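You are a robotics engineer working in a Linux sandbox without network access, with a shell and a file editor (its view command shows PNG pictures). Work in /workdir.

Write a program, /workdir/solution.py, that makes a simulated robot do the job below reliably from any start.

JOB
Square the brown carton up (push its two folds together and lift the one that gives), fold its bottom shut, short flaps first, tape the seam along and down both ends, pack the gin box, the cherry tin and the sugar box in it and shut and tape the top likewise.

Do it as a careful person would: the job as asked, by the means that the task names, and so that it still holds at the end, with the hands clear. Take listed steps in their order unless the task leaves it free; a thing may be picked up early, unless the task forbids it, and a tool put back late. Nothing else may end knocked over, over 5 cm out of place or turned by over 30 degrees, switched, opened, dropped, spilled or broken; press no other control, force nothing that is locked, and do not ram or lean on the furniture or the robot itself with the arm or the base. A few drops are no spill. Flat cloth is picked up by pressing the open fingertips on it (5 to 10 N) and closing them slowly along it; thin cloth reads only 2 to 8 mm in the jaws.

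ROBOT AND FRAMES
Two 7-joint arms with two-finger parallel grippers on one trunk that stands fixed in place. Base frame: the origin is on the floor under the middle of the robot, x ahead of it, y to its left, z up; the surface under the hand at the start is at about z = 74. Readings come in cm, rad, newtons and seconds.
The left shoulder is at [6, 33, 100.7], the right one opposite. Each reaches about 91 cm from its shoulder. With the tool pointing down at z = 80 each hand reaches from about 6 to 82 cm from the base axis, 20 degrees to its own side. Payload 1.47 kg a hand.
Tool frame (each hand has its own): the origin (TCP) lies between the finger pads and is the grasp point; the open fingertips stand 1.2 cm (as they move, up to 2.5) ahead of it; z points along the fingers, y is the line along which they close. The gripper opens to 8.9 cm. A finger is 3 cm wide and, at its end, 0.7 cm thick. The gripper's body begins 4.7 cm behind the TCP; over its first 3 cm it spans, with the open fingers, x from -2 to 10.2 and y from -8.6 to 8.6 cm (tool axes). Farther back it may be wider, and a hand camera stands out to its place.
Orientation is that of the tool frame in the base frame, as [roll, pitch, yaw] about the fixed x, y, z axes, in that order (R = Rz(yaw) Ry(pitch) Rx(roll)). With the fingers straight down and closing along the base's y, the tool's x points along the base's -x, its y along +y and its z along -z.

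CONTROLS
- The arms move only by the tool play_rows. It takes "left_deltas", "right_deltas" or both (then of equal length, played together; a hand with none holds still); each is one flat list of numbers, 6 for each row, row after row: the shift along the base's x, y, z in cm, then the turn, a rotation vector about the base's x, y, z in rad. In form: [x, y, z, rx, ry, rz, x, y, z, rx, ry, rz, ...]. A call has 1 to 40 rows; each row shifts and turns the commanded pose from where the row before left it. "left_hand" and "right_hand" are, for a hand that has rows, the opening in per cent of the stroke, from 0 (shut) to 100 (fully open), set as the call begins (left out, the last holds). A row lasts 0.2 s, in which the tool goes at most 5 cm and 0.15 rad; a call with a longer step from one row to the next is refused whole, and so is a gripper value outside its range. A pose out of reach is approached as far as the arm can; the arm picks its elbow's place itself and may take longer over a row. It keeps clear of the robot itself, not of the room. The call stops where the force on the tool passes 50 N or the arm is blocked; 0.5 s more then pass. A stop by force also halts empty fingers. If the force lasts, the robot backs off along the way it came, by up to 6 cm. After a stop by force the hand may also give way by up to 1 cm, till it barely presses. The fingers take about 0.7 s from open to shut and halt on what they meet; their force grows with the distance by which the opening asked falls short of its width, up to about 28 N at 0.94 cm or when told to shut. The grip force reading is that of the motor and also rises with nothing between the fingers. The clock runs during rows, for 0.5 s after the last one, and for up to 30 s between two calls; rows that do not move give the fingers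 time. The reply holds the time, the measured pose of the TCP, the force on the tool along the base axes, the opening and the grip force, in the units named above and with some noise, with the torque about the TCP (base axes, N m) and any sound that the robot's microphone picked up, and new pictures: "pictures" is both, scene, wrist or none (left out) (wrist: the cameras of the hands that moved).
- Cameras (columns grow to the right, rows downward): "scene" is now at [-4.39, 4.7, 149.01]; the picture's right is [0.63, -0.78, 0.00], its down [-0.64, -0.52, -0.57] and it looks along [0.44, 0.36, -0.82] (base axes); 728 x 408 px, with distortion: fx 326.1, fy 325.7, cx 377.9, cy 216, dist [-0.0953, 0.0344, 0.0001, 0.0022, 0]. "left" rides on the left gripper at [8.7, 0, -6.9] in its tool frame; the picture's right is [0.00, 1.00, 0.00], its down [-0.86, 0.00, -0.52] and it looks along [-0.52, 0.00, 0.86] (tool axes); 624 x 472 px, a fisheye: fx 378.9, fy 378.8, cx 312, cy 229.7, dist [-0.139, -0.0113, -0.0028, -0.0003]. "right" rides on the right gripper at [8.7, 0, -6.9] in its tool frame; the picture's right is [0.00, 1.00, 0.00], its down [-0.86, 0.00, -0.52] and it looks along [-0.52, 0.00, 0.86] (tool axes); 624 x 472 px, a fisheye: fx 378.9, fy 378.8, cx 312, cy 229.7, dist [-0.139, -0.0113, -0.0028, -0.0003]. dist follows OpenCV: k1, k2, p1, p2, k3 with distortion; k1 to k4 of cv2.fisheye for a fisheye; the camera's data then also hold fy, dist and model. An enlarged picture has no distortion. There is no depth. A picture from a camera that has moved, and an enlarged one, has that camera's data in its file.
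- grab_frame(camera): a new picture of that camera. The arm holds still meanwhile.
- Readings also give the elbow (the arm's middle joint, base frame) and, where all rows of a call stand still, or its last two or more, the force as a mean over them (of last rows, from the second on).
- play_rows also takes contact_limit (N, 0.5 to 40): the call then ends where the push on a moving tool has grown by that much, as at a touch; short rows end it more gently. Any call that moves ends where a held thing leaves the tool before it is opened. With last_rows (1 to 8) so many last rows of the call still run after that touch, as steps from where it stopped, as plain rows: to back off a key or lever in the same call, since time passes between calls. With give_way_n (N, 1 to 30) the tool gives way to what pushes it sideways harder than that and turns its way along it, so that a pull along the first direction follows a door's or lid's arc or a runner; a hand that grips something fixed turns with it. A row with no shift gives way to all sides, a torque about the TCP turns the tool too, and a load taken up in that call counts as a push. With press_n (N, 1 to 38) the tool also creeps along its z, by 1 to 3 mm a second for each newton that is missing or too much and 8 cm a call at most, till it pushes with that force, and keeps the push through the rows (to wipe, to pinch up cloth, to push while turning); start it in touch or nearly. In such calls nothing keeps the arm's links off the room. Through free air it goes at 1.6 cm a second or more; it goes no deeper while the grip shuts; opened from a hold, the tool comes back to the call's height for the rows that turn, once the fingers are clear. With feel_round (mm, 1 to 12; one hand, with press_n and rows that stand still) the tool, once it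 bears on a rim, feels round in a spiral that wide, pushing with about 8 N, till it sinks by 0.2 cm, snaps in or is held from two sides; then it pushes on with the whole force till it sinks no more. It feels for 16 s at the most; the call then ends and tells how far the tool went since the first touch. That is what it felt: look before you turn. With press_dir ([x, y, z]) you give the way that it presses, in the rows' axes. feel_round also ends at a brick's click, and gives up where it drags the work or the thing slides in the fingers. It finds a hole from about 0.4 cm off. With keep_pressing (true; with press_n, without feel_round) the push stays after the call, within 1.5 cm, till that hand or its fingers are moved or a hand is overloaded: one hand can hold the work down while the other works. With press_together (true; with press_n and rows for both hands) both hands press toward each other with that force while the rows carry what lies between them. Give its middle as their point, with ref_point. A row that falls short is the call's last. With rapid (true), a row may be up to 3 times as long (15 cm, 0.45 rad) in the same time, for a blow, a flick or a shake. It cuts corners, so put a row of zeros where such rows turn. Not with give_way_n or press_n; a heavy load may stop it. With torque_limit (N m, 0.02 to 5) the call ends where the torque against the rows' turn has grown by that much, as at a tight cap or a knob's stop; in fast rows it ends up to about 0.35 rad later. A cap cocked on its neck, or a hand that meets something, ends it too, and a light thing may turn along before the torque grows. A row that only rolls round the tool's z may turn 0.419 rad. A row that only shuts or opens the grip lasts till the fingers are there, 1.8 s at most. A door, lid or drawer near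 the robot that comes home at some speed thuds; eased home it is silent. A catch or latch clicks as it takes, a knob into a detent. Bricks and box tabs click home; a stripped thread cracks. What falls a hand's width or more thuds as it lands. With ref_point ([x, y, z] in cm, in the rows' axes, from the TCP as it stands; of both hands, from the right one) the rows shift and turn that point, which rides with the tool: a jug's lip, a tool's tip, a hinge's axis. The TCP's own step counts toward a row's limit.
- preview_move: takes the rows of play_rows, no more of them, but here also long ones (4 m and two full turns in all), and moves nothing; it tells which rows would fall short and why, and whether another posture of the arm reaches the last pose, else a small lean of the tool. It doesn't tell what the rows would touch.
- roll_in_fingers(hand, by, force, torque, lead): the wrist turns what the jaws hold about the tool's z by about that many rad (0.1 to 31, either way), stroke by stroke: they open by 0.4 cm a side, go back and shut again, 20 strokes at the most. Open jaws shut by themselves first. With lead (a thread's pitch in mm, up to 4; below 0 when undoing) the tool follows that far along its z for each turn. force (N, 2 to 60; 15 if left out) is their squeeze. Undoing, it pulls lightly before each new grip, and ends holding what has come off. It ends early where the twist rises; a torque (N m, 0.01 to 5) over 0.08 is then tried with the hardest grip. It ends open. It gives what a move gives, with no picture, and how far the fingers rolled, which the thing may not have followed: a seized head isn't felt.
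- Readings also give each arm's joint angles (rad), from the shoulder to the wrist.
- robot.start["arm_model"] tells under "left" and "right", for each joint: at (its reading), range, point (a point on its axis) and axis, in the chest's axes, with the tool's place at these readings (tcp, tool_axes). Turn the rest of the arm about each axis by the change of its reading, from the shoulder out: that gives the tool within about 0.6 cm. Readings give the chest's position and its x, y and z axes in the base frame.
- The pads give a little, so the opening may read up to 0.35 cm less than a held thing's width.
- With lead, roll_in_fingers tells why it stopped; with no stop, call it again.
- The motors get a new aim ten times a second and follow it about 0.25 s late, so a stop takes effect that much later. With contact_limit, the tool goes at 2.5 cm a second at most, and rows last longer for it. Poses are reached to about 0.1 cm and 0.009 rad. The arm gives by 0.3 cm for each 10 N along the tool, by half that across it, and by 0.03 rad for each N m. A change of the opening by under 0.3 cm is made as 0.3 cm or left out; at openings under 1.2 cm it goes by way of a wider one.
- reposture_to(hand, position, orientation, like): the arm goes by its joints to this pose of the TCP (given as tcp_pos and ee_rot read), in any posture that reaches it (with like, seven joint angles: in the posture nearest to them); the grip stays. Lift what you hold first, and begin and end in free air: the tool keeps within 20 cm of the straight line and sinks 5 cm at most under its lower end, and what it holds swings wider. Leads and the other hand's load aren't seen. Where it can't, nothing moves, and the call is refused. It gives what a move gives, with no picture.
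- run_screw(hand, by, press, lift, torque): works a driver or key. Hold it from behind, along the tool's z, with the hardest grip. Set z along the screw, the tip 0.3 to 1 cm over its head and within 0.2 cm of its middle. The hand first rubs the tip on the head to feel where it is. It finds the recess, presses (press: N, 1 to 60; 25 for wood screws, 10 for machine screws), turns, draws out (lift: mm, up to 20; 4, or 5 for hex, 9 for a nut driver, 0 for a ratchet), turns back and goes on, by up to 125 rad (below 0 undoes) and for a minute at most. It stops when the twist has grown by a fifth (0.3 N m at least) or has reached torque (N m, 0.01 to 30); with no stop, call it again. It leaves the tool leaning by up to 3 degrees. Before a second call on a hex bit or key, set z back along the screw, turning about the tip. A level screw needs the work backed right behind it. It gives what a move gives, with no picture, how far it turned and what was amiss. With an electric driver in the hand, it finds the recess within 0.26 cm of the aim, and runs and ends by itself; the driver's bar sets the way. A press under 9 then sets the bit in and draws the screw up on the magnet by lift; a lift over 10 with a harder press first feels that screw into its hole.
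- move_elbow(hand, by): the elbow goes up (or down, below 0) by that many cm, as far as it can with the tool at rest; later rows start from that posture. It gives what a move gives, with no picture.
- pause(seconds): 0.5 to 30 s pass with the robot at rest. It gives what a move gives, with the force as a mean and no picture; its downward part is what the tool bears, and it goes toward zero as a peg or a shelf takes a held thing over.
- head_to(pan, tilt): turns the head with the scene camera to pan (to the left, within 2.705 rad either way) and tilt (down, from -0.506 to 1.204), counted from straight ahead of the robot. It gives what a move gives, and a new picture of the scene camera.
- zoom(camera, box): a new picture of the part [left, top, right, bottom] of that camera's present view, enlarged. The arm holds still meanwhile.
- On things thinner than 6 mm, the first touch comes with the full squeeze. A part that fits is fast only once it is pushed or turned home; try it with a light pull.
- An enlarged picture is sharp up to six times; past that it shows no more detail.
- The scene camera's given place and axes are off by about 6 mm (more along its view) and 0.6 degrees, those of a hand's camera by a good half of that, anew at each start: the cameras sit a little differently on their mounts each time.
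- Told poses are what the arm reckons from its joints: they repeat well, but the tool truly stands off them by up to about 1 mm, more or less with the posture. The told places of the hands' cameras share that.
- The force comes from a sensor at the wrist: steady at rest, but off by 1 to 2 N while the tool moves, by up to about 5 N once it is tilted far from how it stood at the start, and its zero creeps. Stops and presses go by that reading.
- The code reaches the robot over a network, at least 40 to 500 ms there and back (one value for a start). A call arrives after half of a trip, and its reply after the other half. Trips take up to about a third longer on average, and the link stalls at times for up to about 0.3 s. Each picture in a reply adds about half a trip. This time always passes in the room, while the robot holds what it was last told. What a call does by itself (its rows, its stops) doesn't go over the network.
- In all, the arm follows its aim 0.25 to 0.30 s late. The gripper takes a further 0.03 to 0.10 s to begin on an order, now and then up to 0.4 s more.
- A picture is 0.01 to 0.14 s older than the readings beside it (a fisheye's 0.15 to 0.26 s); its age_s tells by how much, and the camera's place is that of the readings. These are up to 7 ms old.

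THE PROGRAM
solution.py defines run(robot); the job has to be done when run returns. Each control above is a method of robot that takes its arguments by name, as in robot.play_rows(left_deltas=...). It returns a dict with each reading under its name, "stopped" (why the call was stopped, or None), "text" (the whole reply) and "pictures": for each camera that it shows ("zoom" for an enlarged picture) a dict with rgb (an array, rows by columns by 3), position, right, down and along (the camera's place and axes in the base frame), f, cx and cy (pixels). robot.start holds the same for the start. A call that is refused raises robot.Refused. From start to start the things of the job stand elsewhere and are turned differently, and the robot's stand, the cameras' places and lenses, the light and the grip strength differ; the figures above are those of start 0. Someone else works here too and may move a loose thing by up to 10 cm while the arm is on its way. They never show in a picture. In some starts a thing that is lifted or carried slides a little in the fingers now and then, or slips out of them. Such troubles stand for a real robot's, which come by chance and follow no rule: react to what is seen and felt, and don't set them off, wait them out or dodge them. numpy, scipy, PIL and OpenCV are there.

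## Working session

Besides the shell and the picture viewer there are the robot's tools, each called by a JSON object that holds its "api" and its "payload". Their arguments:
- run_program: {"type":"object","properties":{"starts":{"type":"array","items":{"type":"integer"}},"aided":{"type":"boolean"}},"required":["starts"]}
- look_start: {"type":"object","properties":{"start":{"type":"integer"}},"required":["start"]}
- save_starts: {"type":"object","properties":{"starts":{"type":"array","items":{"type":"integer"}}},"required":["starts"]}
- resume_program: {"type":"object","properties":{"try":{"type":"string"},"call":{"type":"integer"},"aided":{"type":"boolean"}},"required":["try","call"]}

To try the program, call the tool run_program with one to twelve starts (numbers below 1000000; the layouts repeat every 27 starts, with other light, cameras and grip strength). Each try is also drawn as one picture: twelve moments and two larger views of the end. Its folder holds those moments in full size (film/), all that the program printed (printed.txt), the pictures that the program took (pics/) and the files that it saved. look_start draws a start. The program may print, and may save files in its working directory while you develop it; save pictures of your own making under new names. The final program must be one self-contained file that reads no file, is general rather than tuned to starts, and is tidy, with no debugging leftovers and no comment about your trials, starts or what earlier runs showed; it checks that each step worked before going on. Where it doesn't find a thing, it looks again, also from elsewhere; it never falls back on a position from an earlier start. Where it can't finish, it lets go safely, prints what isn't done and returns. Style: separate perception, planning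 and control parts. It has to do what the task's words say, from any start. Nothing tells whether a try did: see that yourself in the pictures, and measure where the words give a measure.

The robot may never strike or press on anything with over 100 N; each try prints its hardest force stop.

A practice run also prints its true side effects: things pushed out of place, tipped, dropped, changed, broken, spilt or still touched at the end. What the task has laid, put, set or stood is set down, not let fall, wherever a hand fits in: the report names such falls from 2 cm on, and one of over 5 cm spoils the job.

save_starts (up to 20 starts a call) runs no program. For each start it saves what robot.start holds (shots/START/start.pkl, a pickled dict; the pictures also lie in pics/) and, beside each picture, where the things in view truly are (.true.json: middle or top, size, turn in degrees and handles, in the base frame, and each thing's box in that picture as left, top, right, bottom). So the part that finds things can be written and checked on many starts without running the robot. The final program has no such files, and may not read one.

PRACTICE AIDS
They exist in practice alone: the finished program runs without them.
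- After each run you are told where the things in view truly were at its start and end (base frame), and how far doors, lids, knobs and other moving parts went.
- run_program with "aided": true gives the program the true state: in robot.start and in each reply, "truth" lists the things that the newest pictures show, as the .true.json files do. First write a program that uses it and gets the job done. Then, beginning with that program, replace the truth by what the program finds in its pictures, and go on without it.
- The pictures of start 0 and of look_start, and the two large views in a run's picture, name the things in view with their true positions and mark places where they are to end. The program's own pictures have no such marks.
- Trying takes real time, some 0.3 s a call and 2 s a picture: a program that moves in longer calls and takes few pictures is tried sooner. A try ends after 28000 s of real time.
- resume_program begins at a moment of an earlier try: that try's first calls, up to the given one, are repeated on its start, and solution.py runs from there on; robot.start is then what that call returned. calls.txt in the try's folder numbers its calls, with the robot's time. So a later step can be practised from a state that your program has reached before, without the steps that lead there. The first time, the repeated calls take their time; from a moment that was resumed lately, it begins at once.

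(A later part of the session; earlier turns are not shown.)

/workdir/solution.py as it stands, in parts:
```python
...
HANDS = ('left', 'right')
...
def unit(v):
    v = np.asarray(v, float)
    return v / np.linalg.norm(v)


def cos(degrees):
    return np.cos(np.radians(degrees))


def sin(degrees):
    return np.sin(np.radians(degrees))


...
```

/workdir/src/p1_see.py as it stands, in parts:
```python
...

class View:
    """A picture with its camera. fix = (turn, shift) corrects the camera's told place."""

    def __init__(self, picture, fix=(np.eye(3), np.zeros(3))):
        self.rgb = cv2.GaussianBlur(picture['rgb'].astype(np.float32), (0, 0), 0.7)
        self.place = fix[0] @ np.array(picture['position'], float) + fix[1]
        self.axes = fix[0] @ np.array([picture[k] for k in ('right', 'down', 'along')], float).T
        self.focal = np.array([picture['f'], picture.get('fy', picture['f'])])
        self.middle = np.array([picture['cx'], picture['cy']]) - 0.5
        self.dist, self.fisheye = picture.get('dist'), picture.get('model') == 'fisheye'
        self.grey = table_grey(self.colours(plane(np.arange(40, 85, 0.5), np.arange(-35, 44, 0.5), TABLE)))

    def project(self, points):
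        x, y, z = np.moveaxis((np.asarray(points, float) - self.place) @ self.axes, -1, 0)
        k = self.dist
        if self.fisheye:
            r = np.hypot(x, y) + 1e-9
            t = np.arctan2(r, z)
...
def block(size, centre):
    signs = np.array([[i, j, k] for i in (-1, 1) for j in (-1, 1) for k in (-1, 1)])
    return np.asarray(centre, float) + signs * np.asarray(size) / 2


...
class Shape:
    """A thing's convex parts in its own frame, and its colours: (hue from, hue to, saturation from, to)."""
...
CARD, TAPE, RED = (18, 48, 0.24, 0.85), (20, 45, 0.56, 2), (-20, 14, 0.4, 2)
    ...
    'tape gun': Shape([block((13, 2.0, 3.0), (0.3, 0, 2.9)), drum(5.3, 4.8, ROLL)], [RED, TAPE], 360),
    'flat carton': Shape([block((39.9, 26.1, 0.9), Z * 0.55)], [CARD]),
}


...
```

View /workdir/start0/pics/000_scene.png

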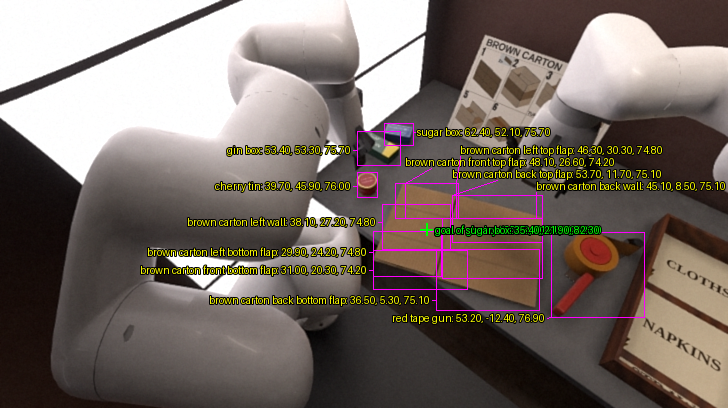

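```bash
cd /workdir && for r in 008 009; do awk '/^def run/{f=1} f' runs/${r}_start20/solution.py; cut -c1-150 runs/${r}_start20/printed.txt | sed 's/backB.*backwall/bw/; s/frontB.*leftwall/lw/' | head -40; done;  cut -c1-170 runs/016_start20/printed.txt | sed 's/backB.*backwall/bw/; s/frontB.*leftwall/lw/' | head -24; grep -n "arm_model" dev/kin0.py runs/028_start20/solution.py | cut -c1-200 | head -5; head -5 runs/028_start20/calls.txt | cut -c1-200
```

```text
def run(robot):
    b=Bot(robot)
    T={t['name']:t for t in robot.start['truth']}
    c=np.array(T['brown carton']['centre']); yaw=np.radians(T['brown carton']['yaw'])
    e=np.array([np.cos(yaw),np.sin(yaw),0]); a=np.cross(Z,e)
    L=c-e*12; L[2]=74; Rr=L+e*40
    robot.head_to(pan=0.15,tilt=0.9)
    RL=tool(-Z+e*0.1,a); RR=tool(-Z-e*0.1,a)
    repost(b,'right',[tip(Rr+e*2.5+Z*25,RR),tip(Rr,RR)])
    repost(b,'left',[tip(L-e*2.5+Z*25,RL),tip(L,RL)],52)
    both(b,[tip(L-e*1.5+Z*.15,RL)],[tip(Rr+e*1.5+Z*.15,RR)],grip={'left':0,'right':0},step=3); b.show()
    for i in range(12):
        both(b,[(b.cmd['left'][0]+e*.35,None)],[(b.cmd['right'][0]-e*.35,None)],step=.25); b.show(f'push{i}')
        if abs(b.force('right')@e)>10 and i%2: truth(b)
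        if abs(b.force('right')@e)>30: break
    truth(b)
    for i in range(6):
        b.go('right',b.cmd['right'][0]-e*(.03+.03*i)+Z*.5,step=.25); b.show(f'lift{i}')
        if i%2: truth(b)
    robot.grab_frame(camera='right'); robot.grab_frame(camera='left')
repost right 16.3 [ 0.33  0.19 -0.03  1.68  0.11  1.24  0.27] [0.279, 0.187, 0.03, 1.684, 0.094, 1.243, 0.284] None
repost left 16.3 [ 0.01  0.1  -0.01  1.78  0.11  1.26 -0.03] [-0.038, 0.106, 0.042, 1.777, 0.099, 1.262, -0.03] None
 t 12.4 | l [56.84, 29.73, 76.68] F[-0.1, -0.2, 0.5] w0.0 | r [56.84, -13.77, 76.65] F[0.1, 0.2, 0.2] w0.0
push0 t 13.6 | l [56.82, 29.41, 76.64] F[-0.3, -0.3, 0.3] w0.0 | r [56.8, -13.42, 76.62] F[-0.3, -0.4, 0.1] w0.0
push1 t 14.8 | l [56.78, 29.14, 76.63] F[-0.5, 1.8, 0.4] w0.0 | r [56.79, -13.13, 76.64] F[-0.2, -2.3, 0.6] w0.0
push2 t 16.0 | l [56.81, 29.05, 76.63] F[-0.3, 6.2, 0.5] w0.0 | r [56.85, -13.11, 76.64] F[0.1, -6.5, 0.9] w0.0
push3 t 17.3 | l [56.82, 29.01, 76.66] F[-1.0, 10.0, 0.9] w0.0 | r [56.87, -13.09, 76.64] F[-0.6, -11.0, 1.8] w0.0
  #  bw=178 lw=2 | ([56.9, 16.3, 74.2], -90.0, 0) [52.4, 16.3, 82.4]
push4 t 18.8 | l [56.81, 29.02, 76.7] F[-1.4, 15.0, 1.6] w0.0 | r [57.01, -13.07, 76.65] F[-1.0, -14.6, 3.0] w0.0
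push5 t 20.0 | l [56.88, 29.01, 76.74] F[-1.0, 18.8, 1.9] w0.0 | r [57.04, -13.07, 76.63] F[-0.8, -18.8, 3.4] w0.0
  #  bw=178 lw=2 | ([57.0, 16.3, 74.2], -90.0, 0) [52.5, 16.3, 82.4]
push6 t 21.6 | l [56.9, 28.97, 76.73] F[-1.4, 21.9, 2.4] w0.0 | r [57.07, -13.03, 76.63] F[-1.3, -22.8, 4.6] w0.0
push7 t 22.8 | l [56.88, 28.91, 76.73] F[-1.1, 26.2, 3.0] w0.0 | r [57.11, -13.01, 76.63] F[-1.8, -27.3, 5.2] w0.0
  #  bw=178 lw=2 | ([57.0, 16.3, 74.2], -90.0, 0) [52.5, 16.3, 82.4]
push8 t 24.6 | l [56.92, 28.88, 76.82] F[-0.8, 30.8, 3.3] w0.0 | r [57.26, -13.02, 76.59] F[-1.6, -30.9, 5.6] w0.0
  #  bw=178 lw=2 | ([57.1, 16.4, 74.2], -90.0, 0) [52.6, 16.3, 82.4]
lift0 t 26.4 | l [56.95, 28.88, 76.73] F[-1.0, 31.1, 2.3] w0.0 | r [57.15, -12.99, 76.77] F[0.1, -30.8, 0.3] w0.0
lift1 t 27.8 | l [56.96, 28.88, 76.73] F[-1.0, 30.9, 2.6] w0.0 | r [57.23, -12.94, 77.32] F[-0.3, -31.4, 1.4] w0.0
  #  bw=176 lw=4 rightB=-0 | ([57.1, 16.4, 74.2], -90.0, 0) [52.6, 16.3, 82.3]
lift2 t 29.5 | l [56.97, 28.88, 76.74] F[-0.9, 30.9, 2.8] w0.0 | r [57.21, -12.88, 77.95] F[-0.6, -32.3, 2.2] w0.0
lift3 t 31.0 | l [56.97, 28.89, 76.74] F[-0.9, 30.9, 2.7] w0.0 | r [57.25, -12.82, 78.46] F[-0.7, -32.4, 2.9] w0.0
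  #  bw=172 lw=8 rightB=-0 | ([57.1, 16.4, 74.2], -90.0, 0) [52.6, 16.3, 82.3]
lift4 t 32.8 | l [56.97, 28.91, 76.75] F[-0.9, 31.3, 2.7] w0.0 | r [57.32, -12.68, 79.07] F[-0.7, -33.4, 4.3] w0.0
lift5 t 34.1 | l [56.97, 28.92, 76.75] F[-0.9, 31.6, 2.8] w0.0 | r [57.36, -12.55, 79.66] F[-1.1, -34.0, 5.4] w0.0
  #  bw=167 lw=13 rightB=-0 | ([57.1, 16.4, 74.2], -89.0, 0) [52.7, 16.4, 82.3]
def run(robot):
    b=Bot(robot)
    e=np.array([0,-1.,0]); a=np.cross(Z,e)
    # relax
    both(b,[(b.cmd['left'][0]-e*1.6,None)],[(b.cmd['right'][0]+e*1.6,None)],step=.4); b.show('relax')
    truth(b)
    p0=b.cmd['right'][0].copy(); f0=np.radians(13)
    pl,Rl=b.cmd['left']; tl=pl+Rl[:,2]*2.5
    for deg in(20,30,40,50,60,70):
        f=np.radians(deg)
        R=tool(-Z+e*np.tan(np.radians(max(6,deg-48))),a)
        both(b,[tip(tl,R)],[(p0+16*(e*(np.cos(f)-np.cos(f0))+Z*(np.sin(f)-np.sin(f0))),None)],step=.6); b.show(deg); truth(b)
    for k in range(5):
        b.go('right',b.cmd['right'][0]+e*.6,step=.3); b.show('rel'); truth(b)
    b.go('right',b.cmd['right'][0]+e*8+Z*2,step=1); truth(b)
    robot.pause(seconds=10); truth(b)
relax t 37.1 | l [56.95, 29.17, 76.76] F[0.5, 14.4, 1.5] w0.0 | r [57.01, -12.55, 79.61] F[0.4, -14.1, 1.4] w0.0
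  #  bw=167 lw=13 rightB=-0 | ([57.0, 16.4, 74.2], -90.0, 0) [52.5, 16.4, 82.3]
20 t 39.0 | l [56.9, 29.24, 76.73] F[0.2, 14.1, 0.8] w0.0 | r [57.01, -11.97, 81.65] F[-0.9, -14.0, 2.7] w0.0
  #  bw=160 lw=20 rightB=-0 | ([57.0, 16.4, 74.2], -90.0, 0) [52.5, 16.4, 82.3]
30 t 41.2 | l [56.89, 29.29, 76.72] F[0.1, 14.6, 0.8] w0.0 | r [57.07, -10.63, 84.39] F[-0.7, -13.1, 5.2] w0.0
  #  bw=149 lw=31 rightB=-0 | ([57.0, 16.4, 74.2], -90.0, 0) [52.5, 16.4, 82.3]
40 t 43.4 | l [56.9, 29.2, 76.77] F[-0.1, 13.3, 1.9] w0.0 | r [57.12, -8.82, 86.92] F[-1.3, -11.2, 7.0] w0.0
  #  bw=136 lw=44 rightB=-0 | ([57.0, 16.2, 74.2], -90.0, 0) [52.5, 16.1, 82.3]
50 t 45.6 | l [56.91, 29.13, 76.84] F[-0.1, 12.7, 2.8] w0.0 | r [57.11, -6.68, 88.94] F[0.2, -9.1, 8.0] w0.0
  #  bw=125 lw=55 rightB=-0 | ([57.0, 15.9, 74.2], -90.0, 0) [52.6, 15.9, 82.3]
60 t 48.0 | l [56.9, 29.04, 76.83] F[-1.5, 8.6, 2.4] w0.0 | r [57.07, -4.13, 90.58] F[0.1, -5.9, 7.7] w0.0
  #  bw=113 lw=67 rightB=-0 rightwall=67 | ([57.0, 15.5, 74.2], -90.0, 0) [52.5, 15.5, 8
70 t 50.3 | l [56.91, 29.06, 76.63] F[-0.8, 3.1, 1.2] w0.0 | r [56.91, -1.53, 91.5] F[0.8, -4.3, 4.0] w0.0
  #  bw=102 lw=78 rightB=-0 rightwall=78 | ([56.9, 15.1, 74.2], -90.0, 0) [52.5, 15.1, 8
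rel t 52.0 | l [56.91, 29.01, 76.63] F[-0.2, 2.3, 1.2] w0.0 | r [56.84, -1.93, 91.45] F[0.3, -2.2, 3.2] w0.0
  #  bw=103 lw=77 rightB=-0 | ([56.9, 15.1, 74.2], -90.0, 0) [52.4, 15.1, 82.3]
rel t 53.6 | l [56.92, 28.95, 76.65] F[0.3, 1.7, 1.6] w0.0 | r [56.84, -2.58, 91.29] F[0.5, -1.9, 2.2] w0.0
  #  bw=105 lw=75 rightB=-0 rightwall=75 | ([56.9, 15.1, 74.2], -90.0, 0) [52.4, 15.1, 8
rel t 55.4 | l [56.87, 28.87, 76.65] F[0.7, 1.0, 2.8] w0.0 | r [56.76, -3.18, 91.15] F[-0.3, -1.3, 0.1] w0.0
  #  bw=108 lw=72 rightB=-0 rightwall=72 | ([56.8, 15.0, 74.2], -90.0, 0) [52.4, 15.1, 8
rel t 57.0 | l [56.82, 28.83, 76.6] F[0.3, 0.4, 2.7] w0.0 | r [56.85, -3.74, 91.17] F[-0.2, -1.1, 0.0] w0.0
  #  bw=110 lw=70 rightB=-0 rightwall=70 | ([56.9, 15.0, 74.3], -90.0, 1) [52.4, 15.1, 8
rel t 58.6 | l [56.82, 28.82, 76.57] F[-0.4, 0.2, 3.7] w0.0 | r [56.82, -4.35, 91.21] F[-0.3, -1.0, -0.1] w0.0
  #  bw=113 lw=67 rightB=-0 rightwall=67 | ([56.8, 15.0, 74.4], -90.0, 1) [52.4, 15.2, 8
  #  bw=156 lw=24 rightB=-0 | ([56.8, 15.1, 74.2], -90.0, 0) [52.4, 15.1, 82.3]
  #  bw=156 lw=24 rightB=-0 | ([56.8, 15.1, 74.2], -90.0, 0) [52.4, 15.1, 82.3]
 t 50.3 | l [56.89, 29.07, 76.64] F[-0.8, 3.1, 1.2] w0.0 | r [56.92, -1.52, 91.52] F[0.8, -4.3, 4.0] w0.0
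  #  bw=102 lw=78 rightB=-0 rightT=-0 rightwall=78 | ([56.9, 15.1, 74.2], -90.0, 0) [52.5, 15.1, 82.3]
85 t 52.3 | l [57.01, 29.28, 76.84] F[0.4, 5.1, 3.4] w0.0 | r [56.99, 0.36, 91.86] F[-0.2, -5.2, 5.2] w0.0
  #  bw=91 lw=89 rightB=-0 rightT=-0 rightwall=89 | ([57.1, 14.1, 74.3], -90.0, 0) [52.6, 14.0, 82.4]
92 t 54.2 | l [57.13, 29.24, 77.38] F[-4.9, -0.4, 17.2] w0.0 | r [56.9, 2.36, 91.74] F[0.2, -3.3, 2.5] w0.0
  #  bw=78 lw=102 rightB=-0 rightT=-0 rightwall=102 | ([57.0, 13.1, 74.7], -91.0, 3) [52.6, 12.8, 82.9]
100 t 56.2 | l [57.27, 29.3, 78.01] F[-9.8, -4.1, 35.5] w0.0 | r [56.7, 4.53, 91.34] F[0.3, -3.2, 0.0] w0.0
  #  bw=65 lw=115 rightB=-0 rightT=-0 rightwall=115 | ([57.1, 12.4, 75.5], -91.0, 5) None
STOP stopped in row 3 (left hand): the arm was blocked (hand on something outside); the commanded po
108 t 58.1 | l [57.59, 29.32, 78.23] F[-0.3, 2.5, -1.6] w0.0 | r [56.91, 5.06, 91.04] F[-0.1, -3.1, -0.2] w0.0
  #  bw=60 lw=120 rightB=-0 rightT=-0 rightwall=120 | ([57.1, 12.1, 75.6], -91.0, 6) None
STOP stopped in row 3 (left hand): the arm was blocked (forearm on something outside); the commanded
116 t 60.8 | l [57.73, 28.7, 78.59] F[-0.5, 1.1, -1.2] w0.0 | r [56.87, 5.3, 90.98] F[-0.1, -2.1, 0.3] w0.0
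  #  bw=56 lw=124 rightB=-0 rightT=0 rightwall=124 | ([57.1, 11.0, 75.6], -91.0, 7) None
STOP stopped in row 5 (left hand): the arm was blocked (forearm on something outside); the commanded
124 t 63.6 | l [57.75, 28.83, 78.87] F[-0.4, 0.4, -1.1] w0.0 | r [56.91, 6.81, 90.55] F[-0.5, -3.0, 0.4] w0.0
  #  bw=50 lw=130 rightB=-0 rightT=0 rightwall=130 | ([57.2, 11.1, 76.0], -91.0, 9) None
STOP stopped in row 3 (left hand): the arm was blocked (forearm on something outside); the commanded
130 t 66.3 | l [57.97, 28.45, 79.33] F[-0.3, 2.0, -1.0] w0.0 | r [56.99, 6.94, 90.37] F[0.1, -2.7, -0.3] w0.0
  #  bw=47 lw=133 rightB=-0 rightT=0 rightwall=133 | ([57.3, 11.0, 76.3], -91.0, 10) None
120 t 68.4 | l [58.08, 29.7, 79.31] F[0.7, 14.1, -3.0] w0.0 | r [57.46, 8.81, 90.13] F[-1.6, -15.6, 9.0] w0.0
  #  bw=45 lw=135 rightB=-0 rightT=0 rightwall=135 | ([57.4, 11.3, 76.3], -91.0, 10) [52.9, 10.0, 84.4]
110 t 70.6 | l [57.96, 28.49, 79.27] F[-0.4, -0.1, -1.4] w0.0 | r [56.91, 7.35, 91.11] F[-0.3, -0.2, 2.5] w0.0
  #  bw=55 lw=125 rightB=-0 rightT=0 rightwall=125 | ([57.2, 10.0, 75.1], -91.0, 5) [52.7, 9.5, 83.3]
dev/kin0.py:3:        m=start['arm_model'][h]; C=np.array(start['chest axes']).T; o=np.array(start['chest position'])
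runs/028_start20/solution.py:121:        m=start['arm_model'][h]; C=np.array(start['chest axes']).T; o=np.array(start['chest position'])
1 1.4 s head_to
2 5.7 s reposture_to
3 9.8 s reposture_to
4 12.4 s play_rows
5 13.6 s play_rows
```

```bash
cd /workdir/src && python3 - <<'EOF'
import re
s=open('p1_see.py').read()
a=s.index('class View:'); b=s.index('        self.focal =')
s=s[:a]+'''class View:
    """A picture with its camera. fix (shift, turn; in the mount's axes) corrects the camera's told place."""

    def __init__(self, picture, fix=np.zeros(6), mount=None):
        self.rgb = cv2.GaussianBlur(picture['rgb'].astype(np.float32), (0, 0), 0.7)
        axes = np.array([picture[k] for k in ('right', 'down', 'along')], float).T
        self.mount = axes if mount is None else mount
        self.place = np.array(picture['position'], float) + self.mount @ fix[:3]
        self.axes = Rotation.from_rotvec(self.mount @ fix[3:]).as_matrix() @ axes
'''+s[b:]
s=s.replace("""    'flat carton': Shape([block((39.9, 26.1, 0.9), Z * 0.55)], [CARD]),
}
""","""}
FLAT = Shape([block((26.1, 39.9, 0.9), Z * 0.55)], [CARD])

LONG, SHORT, FLAP, SKIN = 12.2, 8.2, 8.0, 0.18    # middle to the end and side walls, a flap, half the card
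SHORT_HINGE, LONG_HINGE = 4.7, 5.1                # from the carton's middle toward an open end
# Where the carton's long axis, short axis and the end being worked on point, as seen from its spot.
LYING, CROSSWISE = np.array([Y, -Z, -X]).T, np.array([Y, -X, Z]).T
LENGTHWISE, ON_END = np.eye(3), np.array([Z, Y, -X]).T
OPEN, SHUT = (0, 0), (90, 90)


class Carton(Shape):
    \"\"\"The squared carton in a stance, with its (short, long) flaps bent inward by so many degrees.\"\"\"

    def __init__(self, stance, flaps, other_flaps):
        parts = [block((2 * (LONG + SKIN), 2 * (SHORT + SKIN), 2 * LONG_HINGE), np.zeros(3))]
        for end, (short, long) in ((Z, flaps), (-Z, other_flaps)):
            for side in (1, -1):
                for wall, edge, hinge, angle in ((X * side * LONG, Y * SHORT, SHORT_HINGE, short),
                                                 (Y * side * SHORT, X * LONG, LONG_HINGE, long)):
                    out = unit(wall)
                    reach, face = end * cos(angle) - out * sin(angle), end * sin(angle) + out * cos(angle)
                    parts.append(wall + end * hinge + reach * FLAP / 2
                                 + block((2, FLAP, 2 * SKIN), np.zeros(3)) @ np.array([edge, reach, face]))
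        parts = [part @ stance.T for part in parts]
        self.height = -np.vstack(parts)[:, 2].min()
        super().__init__([part + Z * self.height for part in parts], [CARD])
        self.stance, self.flaps, self.other_flaps = stance, flaps, other_flaps
        self.half = np.abs(stance) @ (LONG, SHORT, LONG_HINGE)

    def middle(self, spot):
        return spot.foot + Z * self.height
""")
s+='''
def calibrate(sightings):
    """The cameras' mount errors, from (camera, view, thing, point) sightings of the same things."""
    cameras, things = ('scene',) + HANDS, sorted({s[2] for s in sightings})
    spread = np.array([[0.6] * 3 + [0.011] * 3] + [[0.3] * 3 + [0.006] * 3] * 2)

    def misses(v):
        fixes, places = v[:18].reshape(3, 6) * spread, v[18:].reshape(-1, 2)
        out = []
        for camera, view, thing, point in sightings:
            fix = fixes[cameras.index(camera)]
            eye = view.place + view.mount @ fix[:3]
            ray = Rotation.from_rotvec(view.mount @ fix[3:]).apply(point - view.place)
            miss = ((eye + ray * (point[2] - eye[2]) / ray[2])[:2] - places[things.index(thing)]) / 0.15
            out.append(miss / (1 + miss @ miss / 4) ** 0.25)
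        return np.concatenate(out + [v[:18]])

    first = {thing: point[:2] for _, _, thing, point in sightings}
    found = optimize.least_squares(misses, np.concatenate([np.zeros(18)] + [first[thing] for thing in things]))
    return dict(zip(cameras, found.x[:18].reshape(3, 6) * spread))


class Eyes:
    """Takes pictures, with the cameras' mount errors taken out."""

    def __init__(self, robot):
        self.robot = robot
        self.fix = {camera: np.zeros(6) for camera in ('scene',) + HANDS}
        self.wide = None

    def aim_head(self):
        self.wide = self.robot.head_to(pan=0.2, tilt=0.9)['pictures']['scene']

    def head(self, points=None):
        """What the head camera sees now; enlarged round the points, if any are given."""
        if points is None:
            self.wide = self.robot.grab_frame(camera='scene')['pictures']['scene']
        wide = View(self.wide, self.fix['scene'])
        if points is None:
            return wide
        pixels = np.clip(wide.project(points), 0, wide.rgb.shape[1::-1])
        box = [int(v) for v in (*pixels.min(0), *pixels.max(0))]
        return View(self.robot.zoom(camera='scene', box=box)['pictures']['zoom'], self.fix['scene'], wide.mount)

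    def wrist(self, hand):
        return View(self.robot.grab_frame(camera=hand)['pictures'][hand], self.fix[hand])
'''
open('p1_see.py','w').write(s)
EOF
cat /tmp/v.py; sed -n 1,12p ../runs/031_start20/calls.txt; awk '/^def run/{f=1} f' ../runs/031_start20/solution.py; grep -rh "STOP" ../runs/*/printed.txt | cut -c1-60 | sort | uniq -c | sort -rn | head; grep -rn "commanded pose" ../runs/*/printed.txt | cut -c1-260 | tail -3
```

```text
import pickle,glob,sys,json,time
sys.path.insert(0,'/workdir')
from solution import *
L={}
for s in range(27):
    d=pickle.load(open(glob.glob(f'/workdir/runs/0[23][901]_start{s}/survey.pkl')[-1],'rb'))
    T={t['name']:t for t in d['truth']}
    for f in sorted(glob.glob(f'/workdir/shots/{s}/pics/*.true.json')):
        for t in json.load(open(f))['things']: T.setdefault(t['name'],t)
    t0=time.time(); room=find_room(View(d['pic'])); v=View(d.get('zoom',d['pic'])); o=f'{s:2} {room.front:.0f} {room.left:.0f} {room.back:.0f}'; S={}
    a=(room.front,room.front+50)
    for n,xs,ys,yaw,sw in(('flat carton',(room.front-8,room.back),(room.left-80,room.left-10),-90,45),('tape gun',a,(room.left-88,room.left-55),0,45),*[(g,a,(room.left-30,room.left),0,90) for g in GOODS]):
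        sh=SHAPES[n]
        p=search(v,sh if n!='cherry tin' else Shape(sh.parts,[RED]),xs,ys); p.yaw=yaw
        if n=='tape gun': p.x-=12.95; p.y-=2.57
        p,q=fit([v],sh,p,6,sw); S[n]=p
        if n=='flat carton':
            y=T['brown carton inside']['yaw']; b=np.array(T['brown carton inside']['top'])+heading(y)*8+heading(y+90)*4.45; 
        elif n=='tape gun':
            if 'red tape gun' not in T: o+=f' |   -    -    - {q:.2f}'; continue
            b=T['red tape gun']['handles'][0]; y=T['red tape gun']['yaw']
        else: b=T[n]['centre']; y=T[n]['yaw']
        o+=f' |{p.x-b[0]:4.1f} {p.y-b[1]:4.1f} {wrap(p.yaw-y,sh.period):4.1f} {q:.2f}'
    print(o,f'{time.time()-t0:.1f}s'); L[s]=(vars(room),{k:vars(p) for k,p in S.items()})
pickle.dump(L,open('/workdir/dev/layouts.pkl','wb'))
1 4.1 s reposture_to
2 7.6 s reposture_to
3 9.1 s head_to
4 9.4 s zoom
def run(robot):
    h=Hands(robot)
    for k in HANDS: h.swing(k,[PARK[k]],TABLE+12)
    r=robot.head_to(pan=0.2,tilt=0.9)
    z=robot.zoom(camera='scene',box=[200,70,600,340])
    pickle.dump(dict(truth=r['truth']+z['truth'],pic=r['pictures']['scene'],zoom=z['pictures']['zoom']),open('survey.pkl','wb'))
def log(*a): pass
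      4 STOP stopped in row 8 (right hand): the force on the tool ch
      3 STOP stopped in row 18 (right hand): the force on the tool c
      2 STOP stopped in row 3 (left hand): the arm was blocked (fore
      1 STOP stopped in row 9 (right hand): the force on the tool ch
      1 STOP stopped in row 7 (right hand): the force on the tool ch
      1 STOP stopped in row 7 (left hand): the force on the tool cha
      1 STOP stopped in row 5 (left hand): the arm was blocked (fore
      1 STOP stopped in row 3 (left hand): the arm was blocked (hand
      1 STOP stopped in row 21 (right hand): the force on the tool c
      1 STOP stopped in row 20 (left hand): the arm was blocked (for
../runs/006_start20/printed.txt:4:STOP stopped in row 20 (left hand): the arm was blocked (forearm on something outside); the commanded pose is now the measured one stopped in row 20 (left hand): the arm was blocked (forearm on something outside); the commande
../runs/006_start20/printed.txt:6:STOP stopped in row 10 (right hand): the force on the tool changed by as much as was asked; the commanded pose now lies on the row's line, as far along as the tool got stopped in row 10 (right hand): the force on the tool chan
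../runs/007_start20/printed.txt:2:repost left 14.0 [ 0.8   0.26 -1.07  1.76  0.65  1.42 -0.43] [-0.218, -0.223, -0.094, 1.993, 0.41, 1.443, 1.377] stopped (left hand): the arm was blocked; the commanded pose is now the measured one
```

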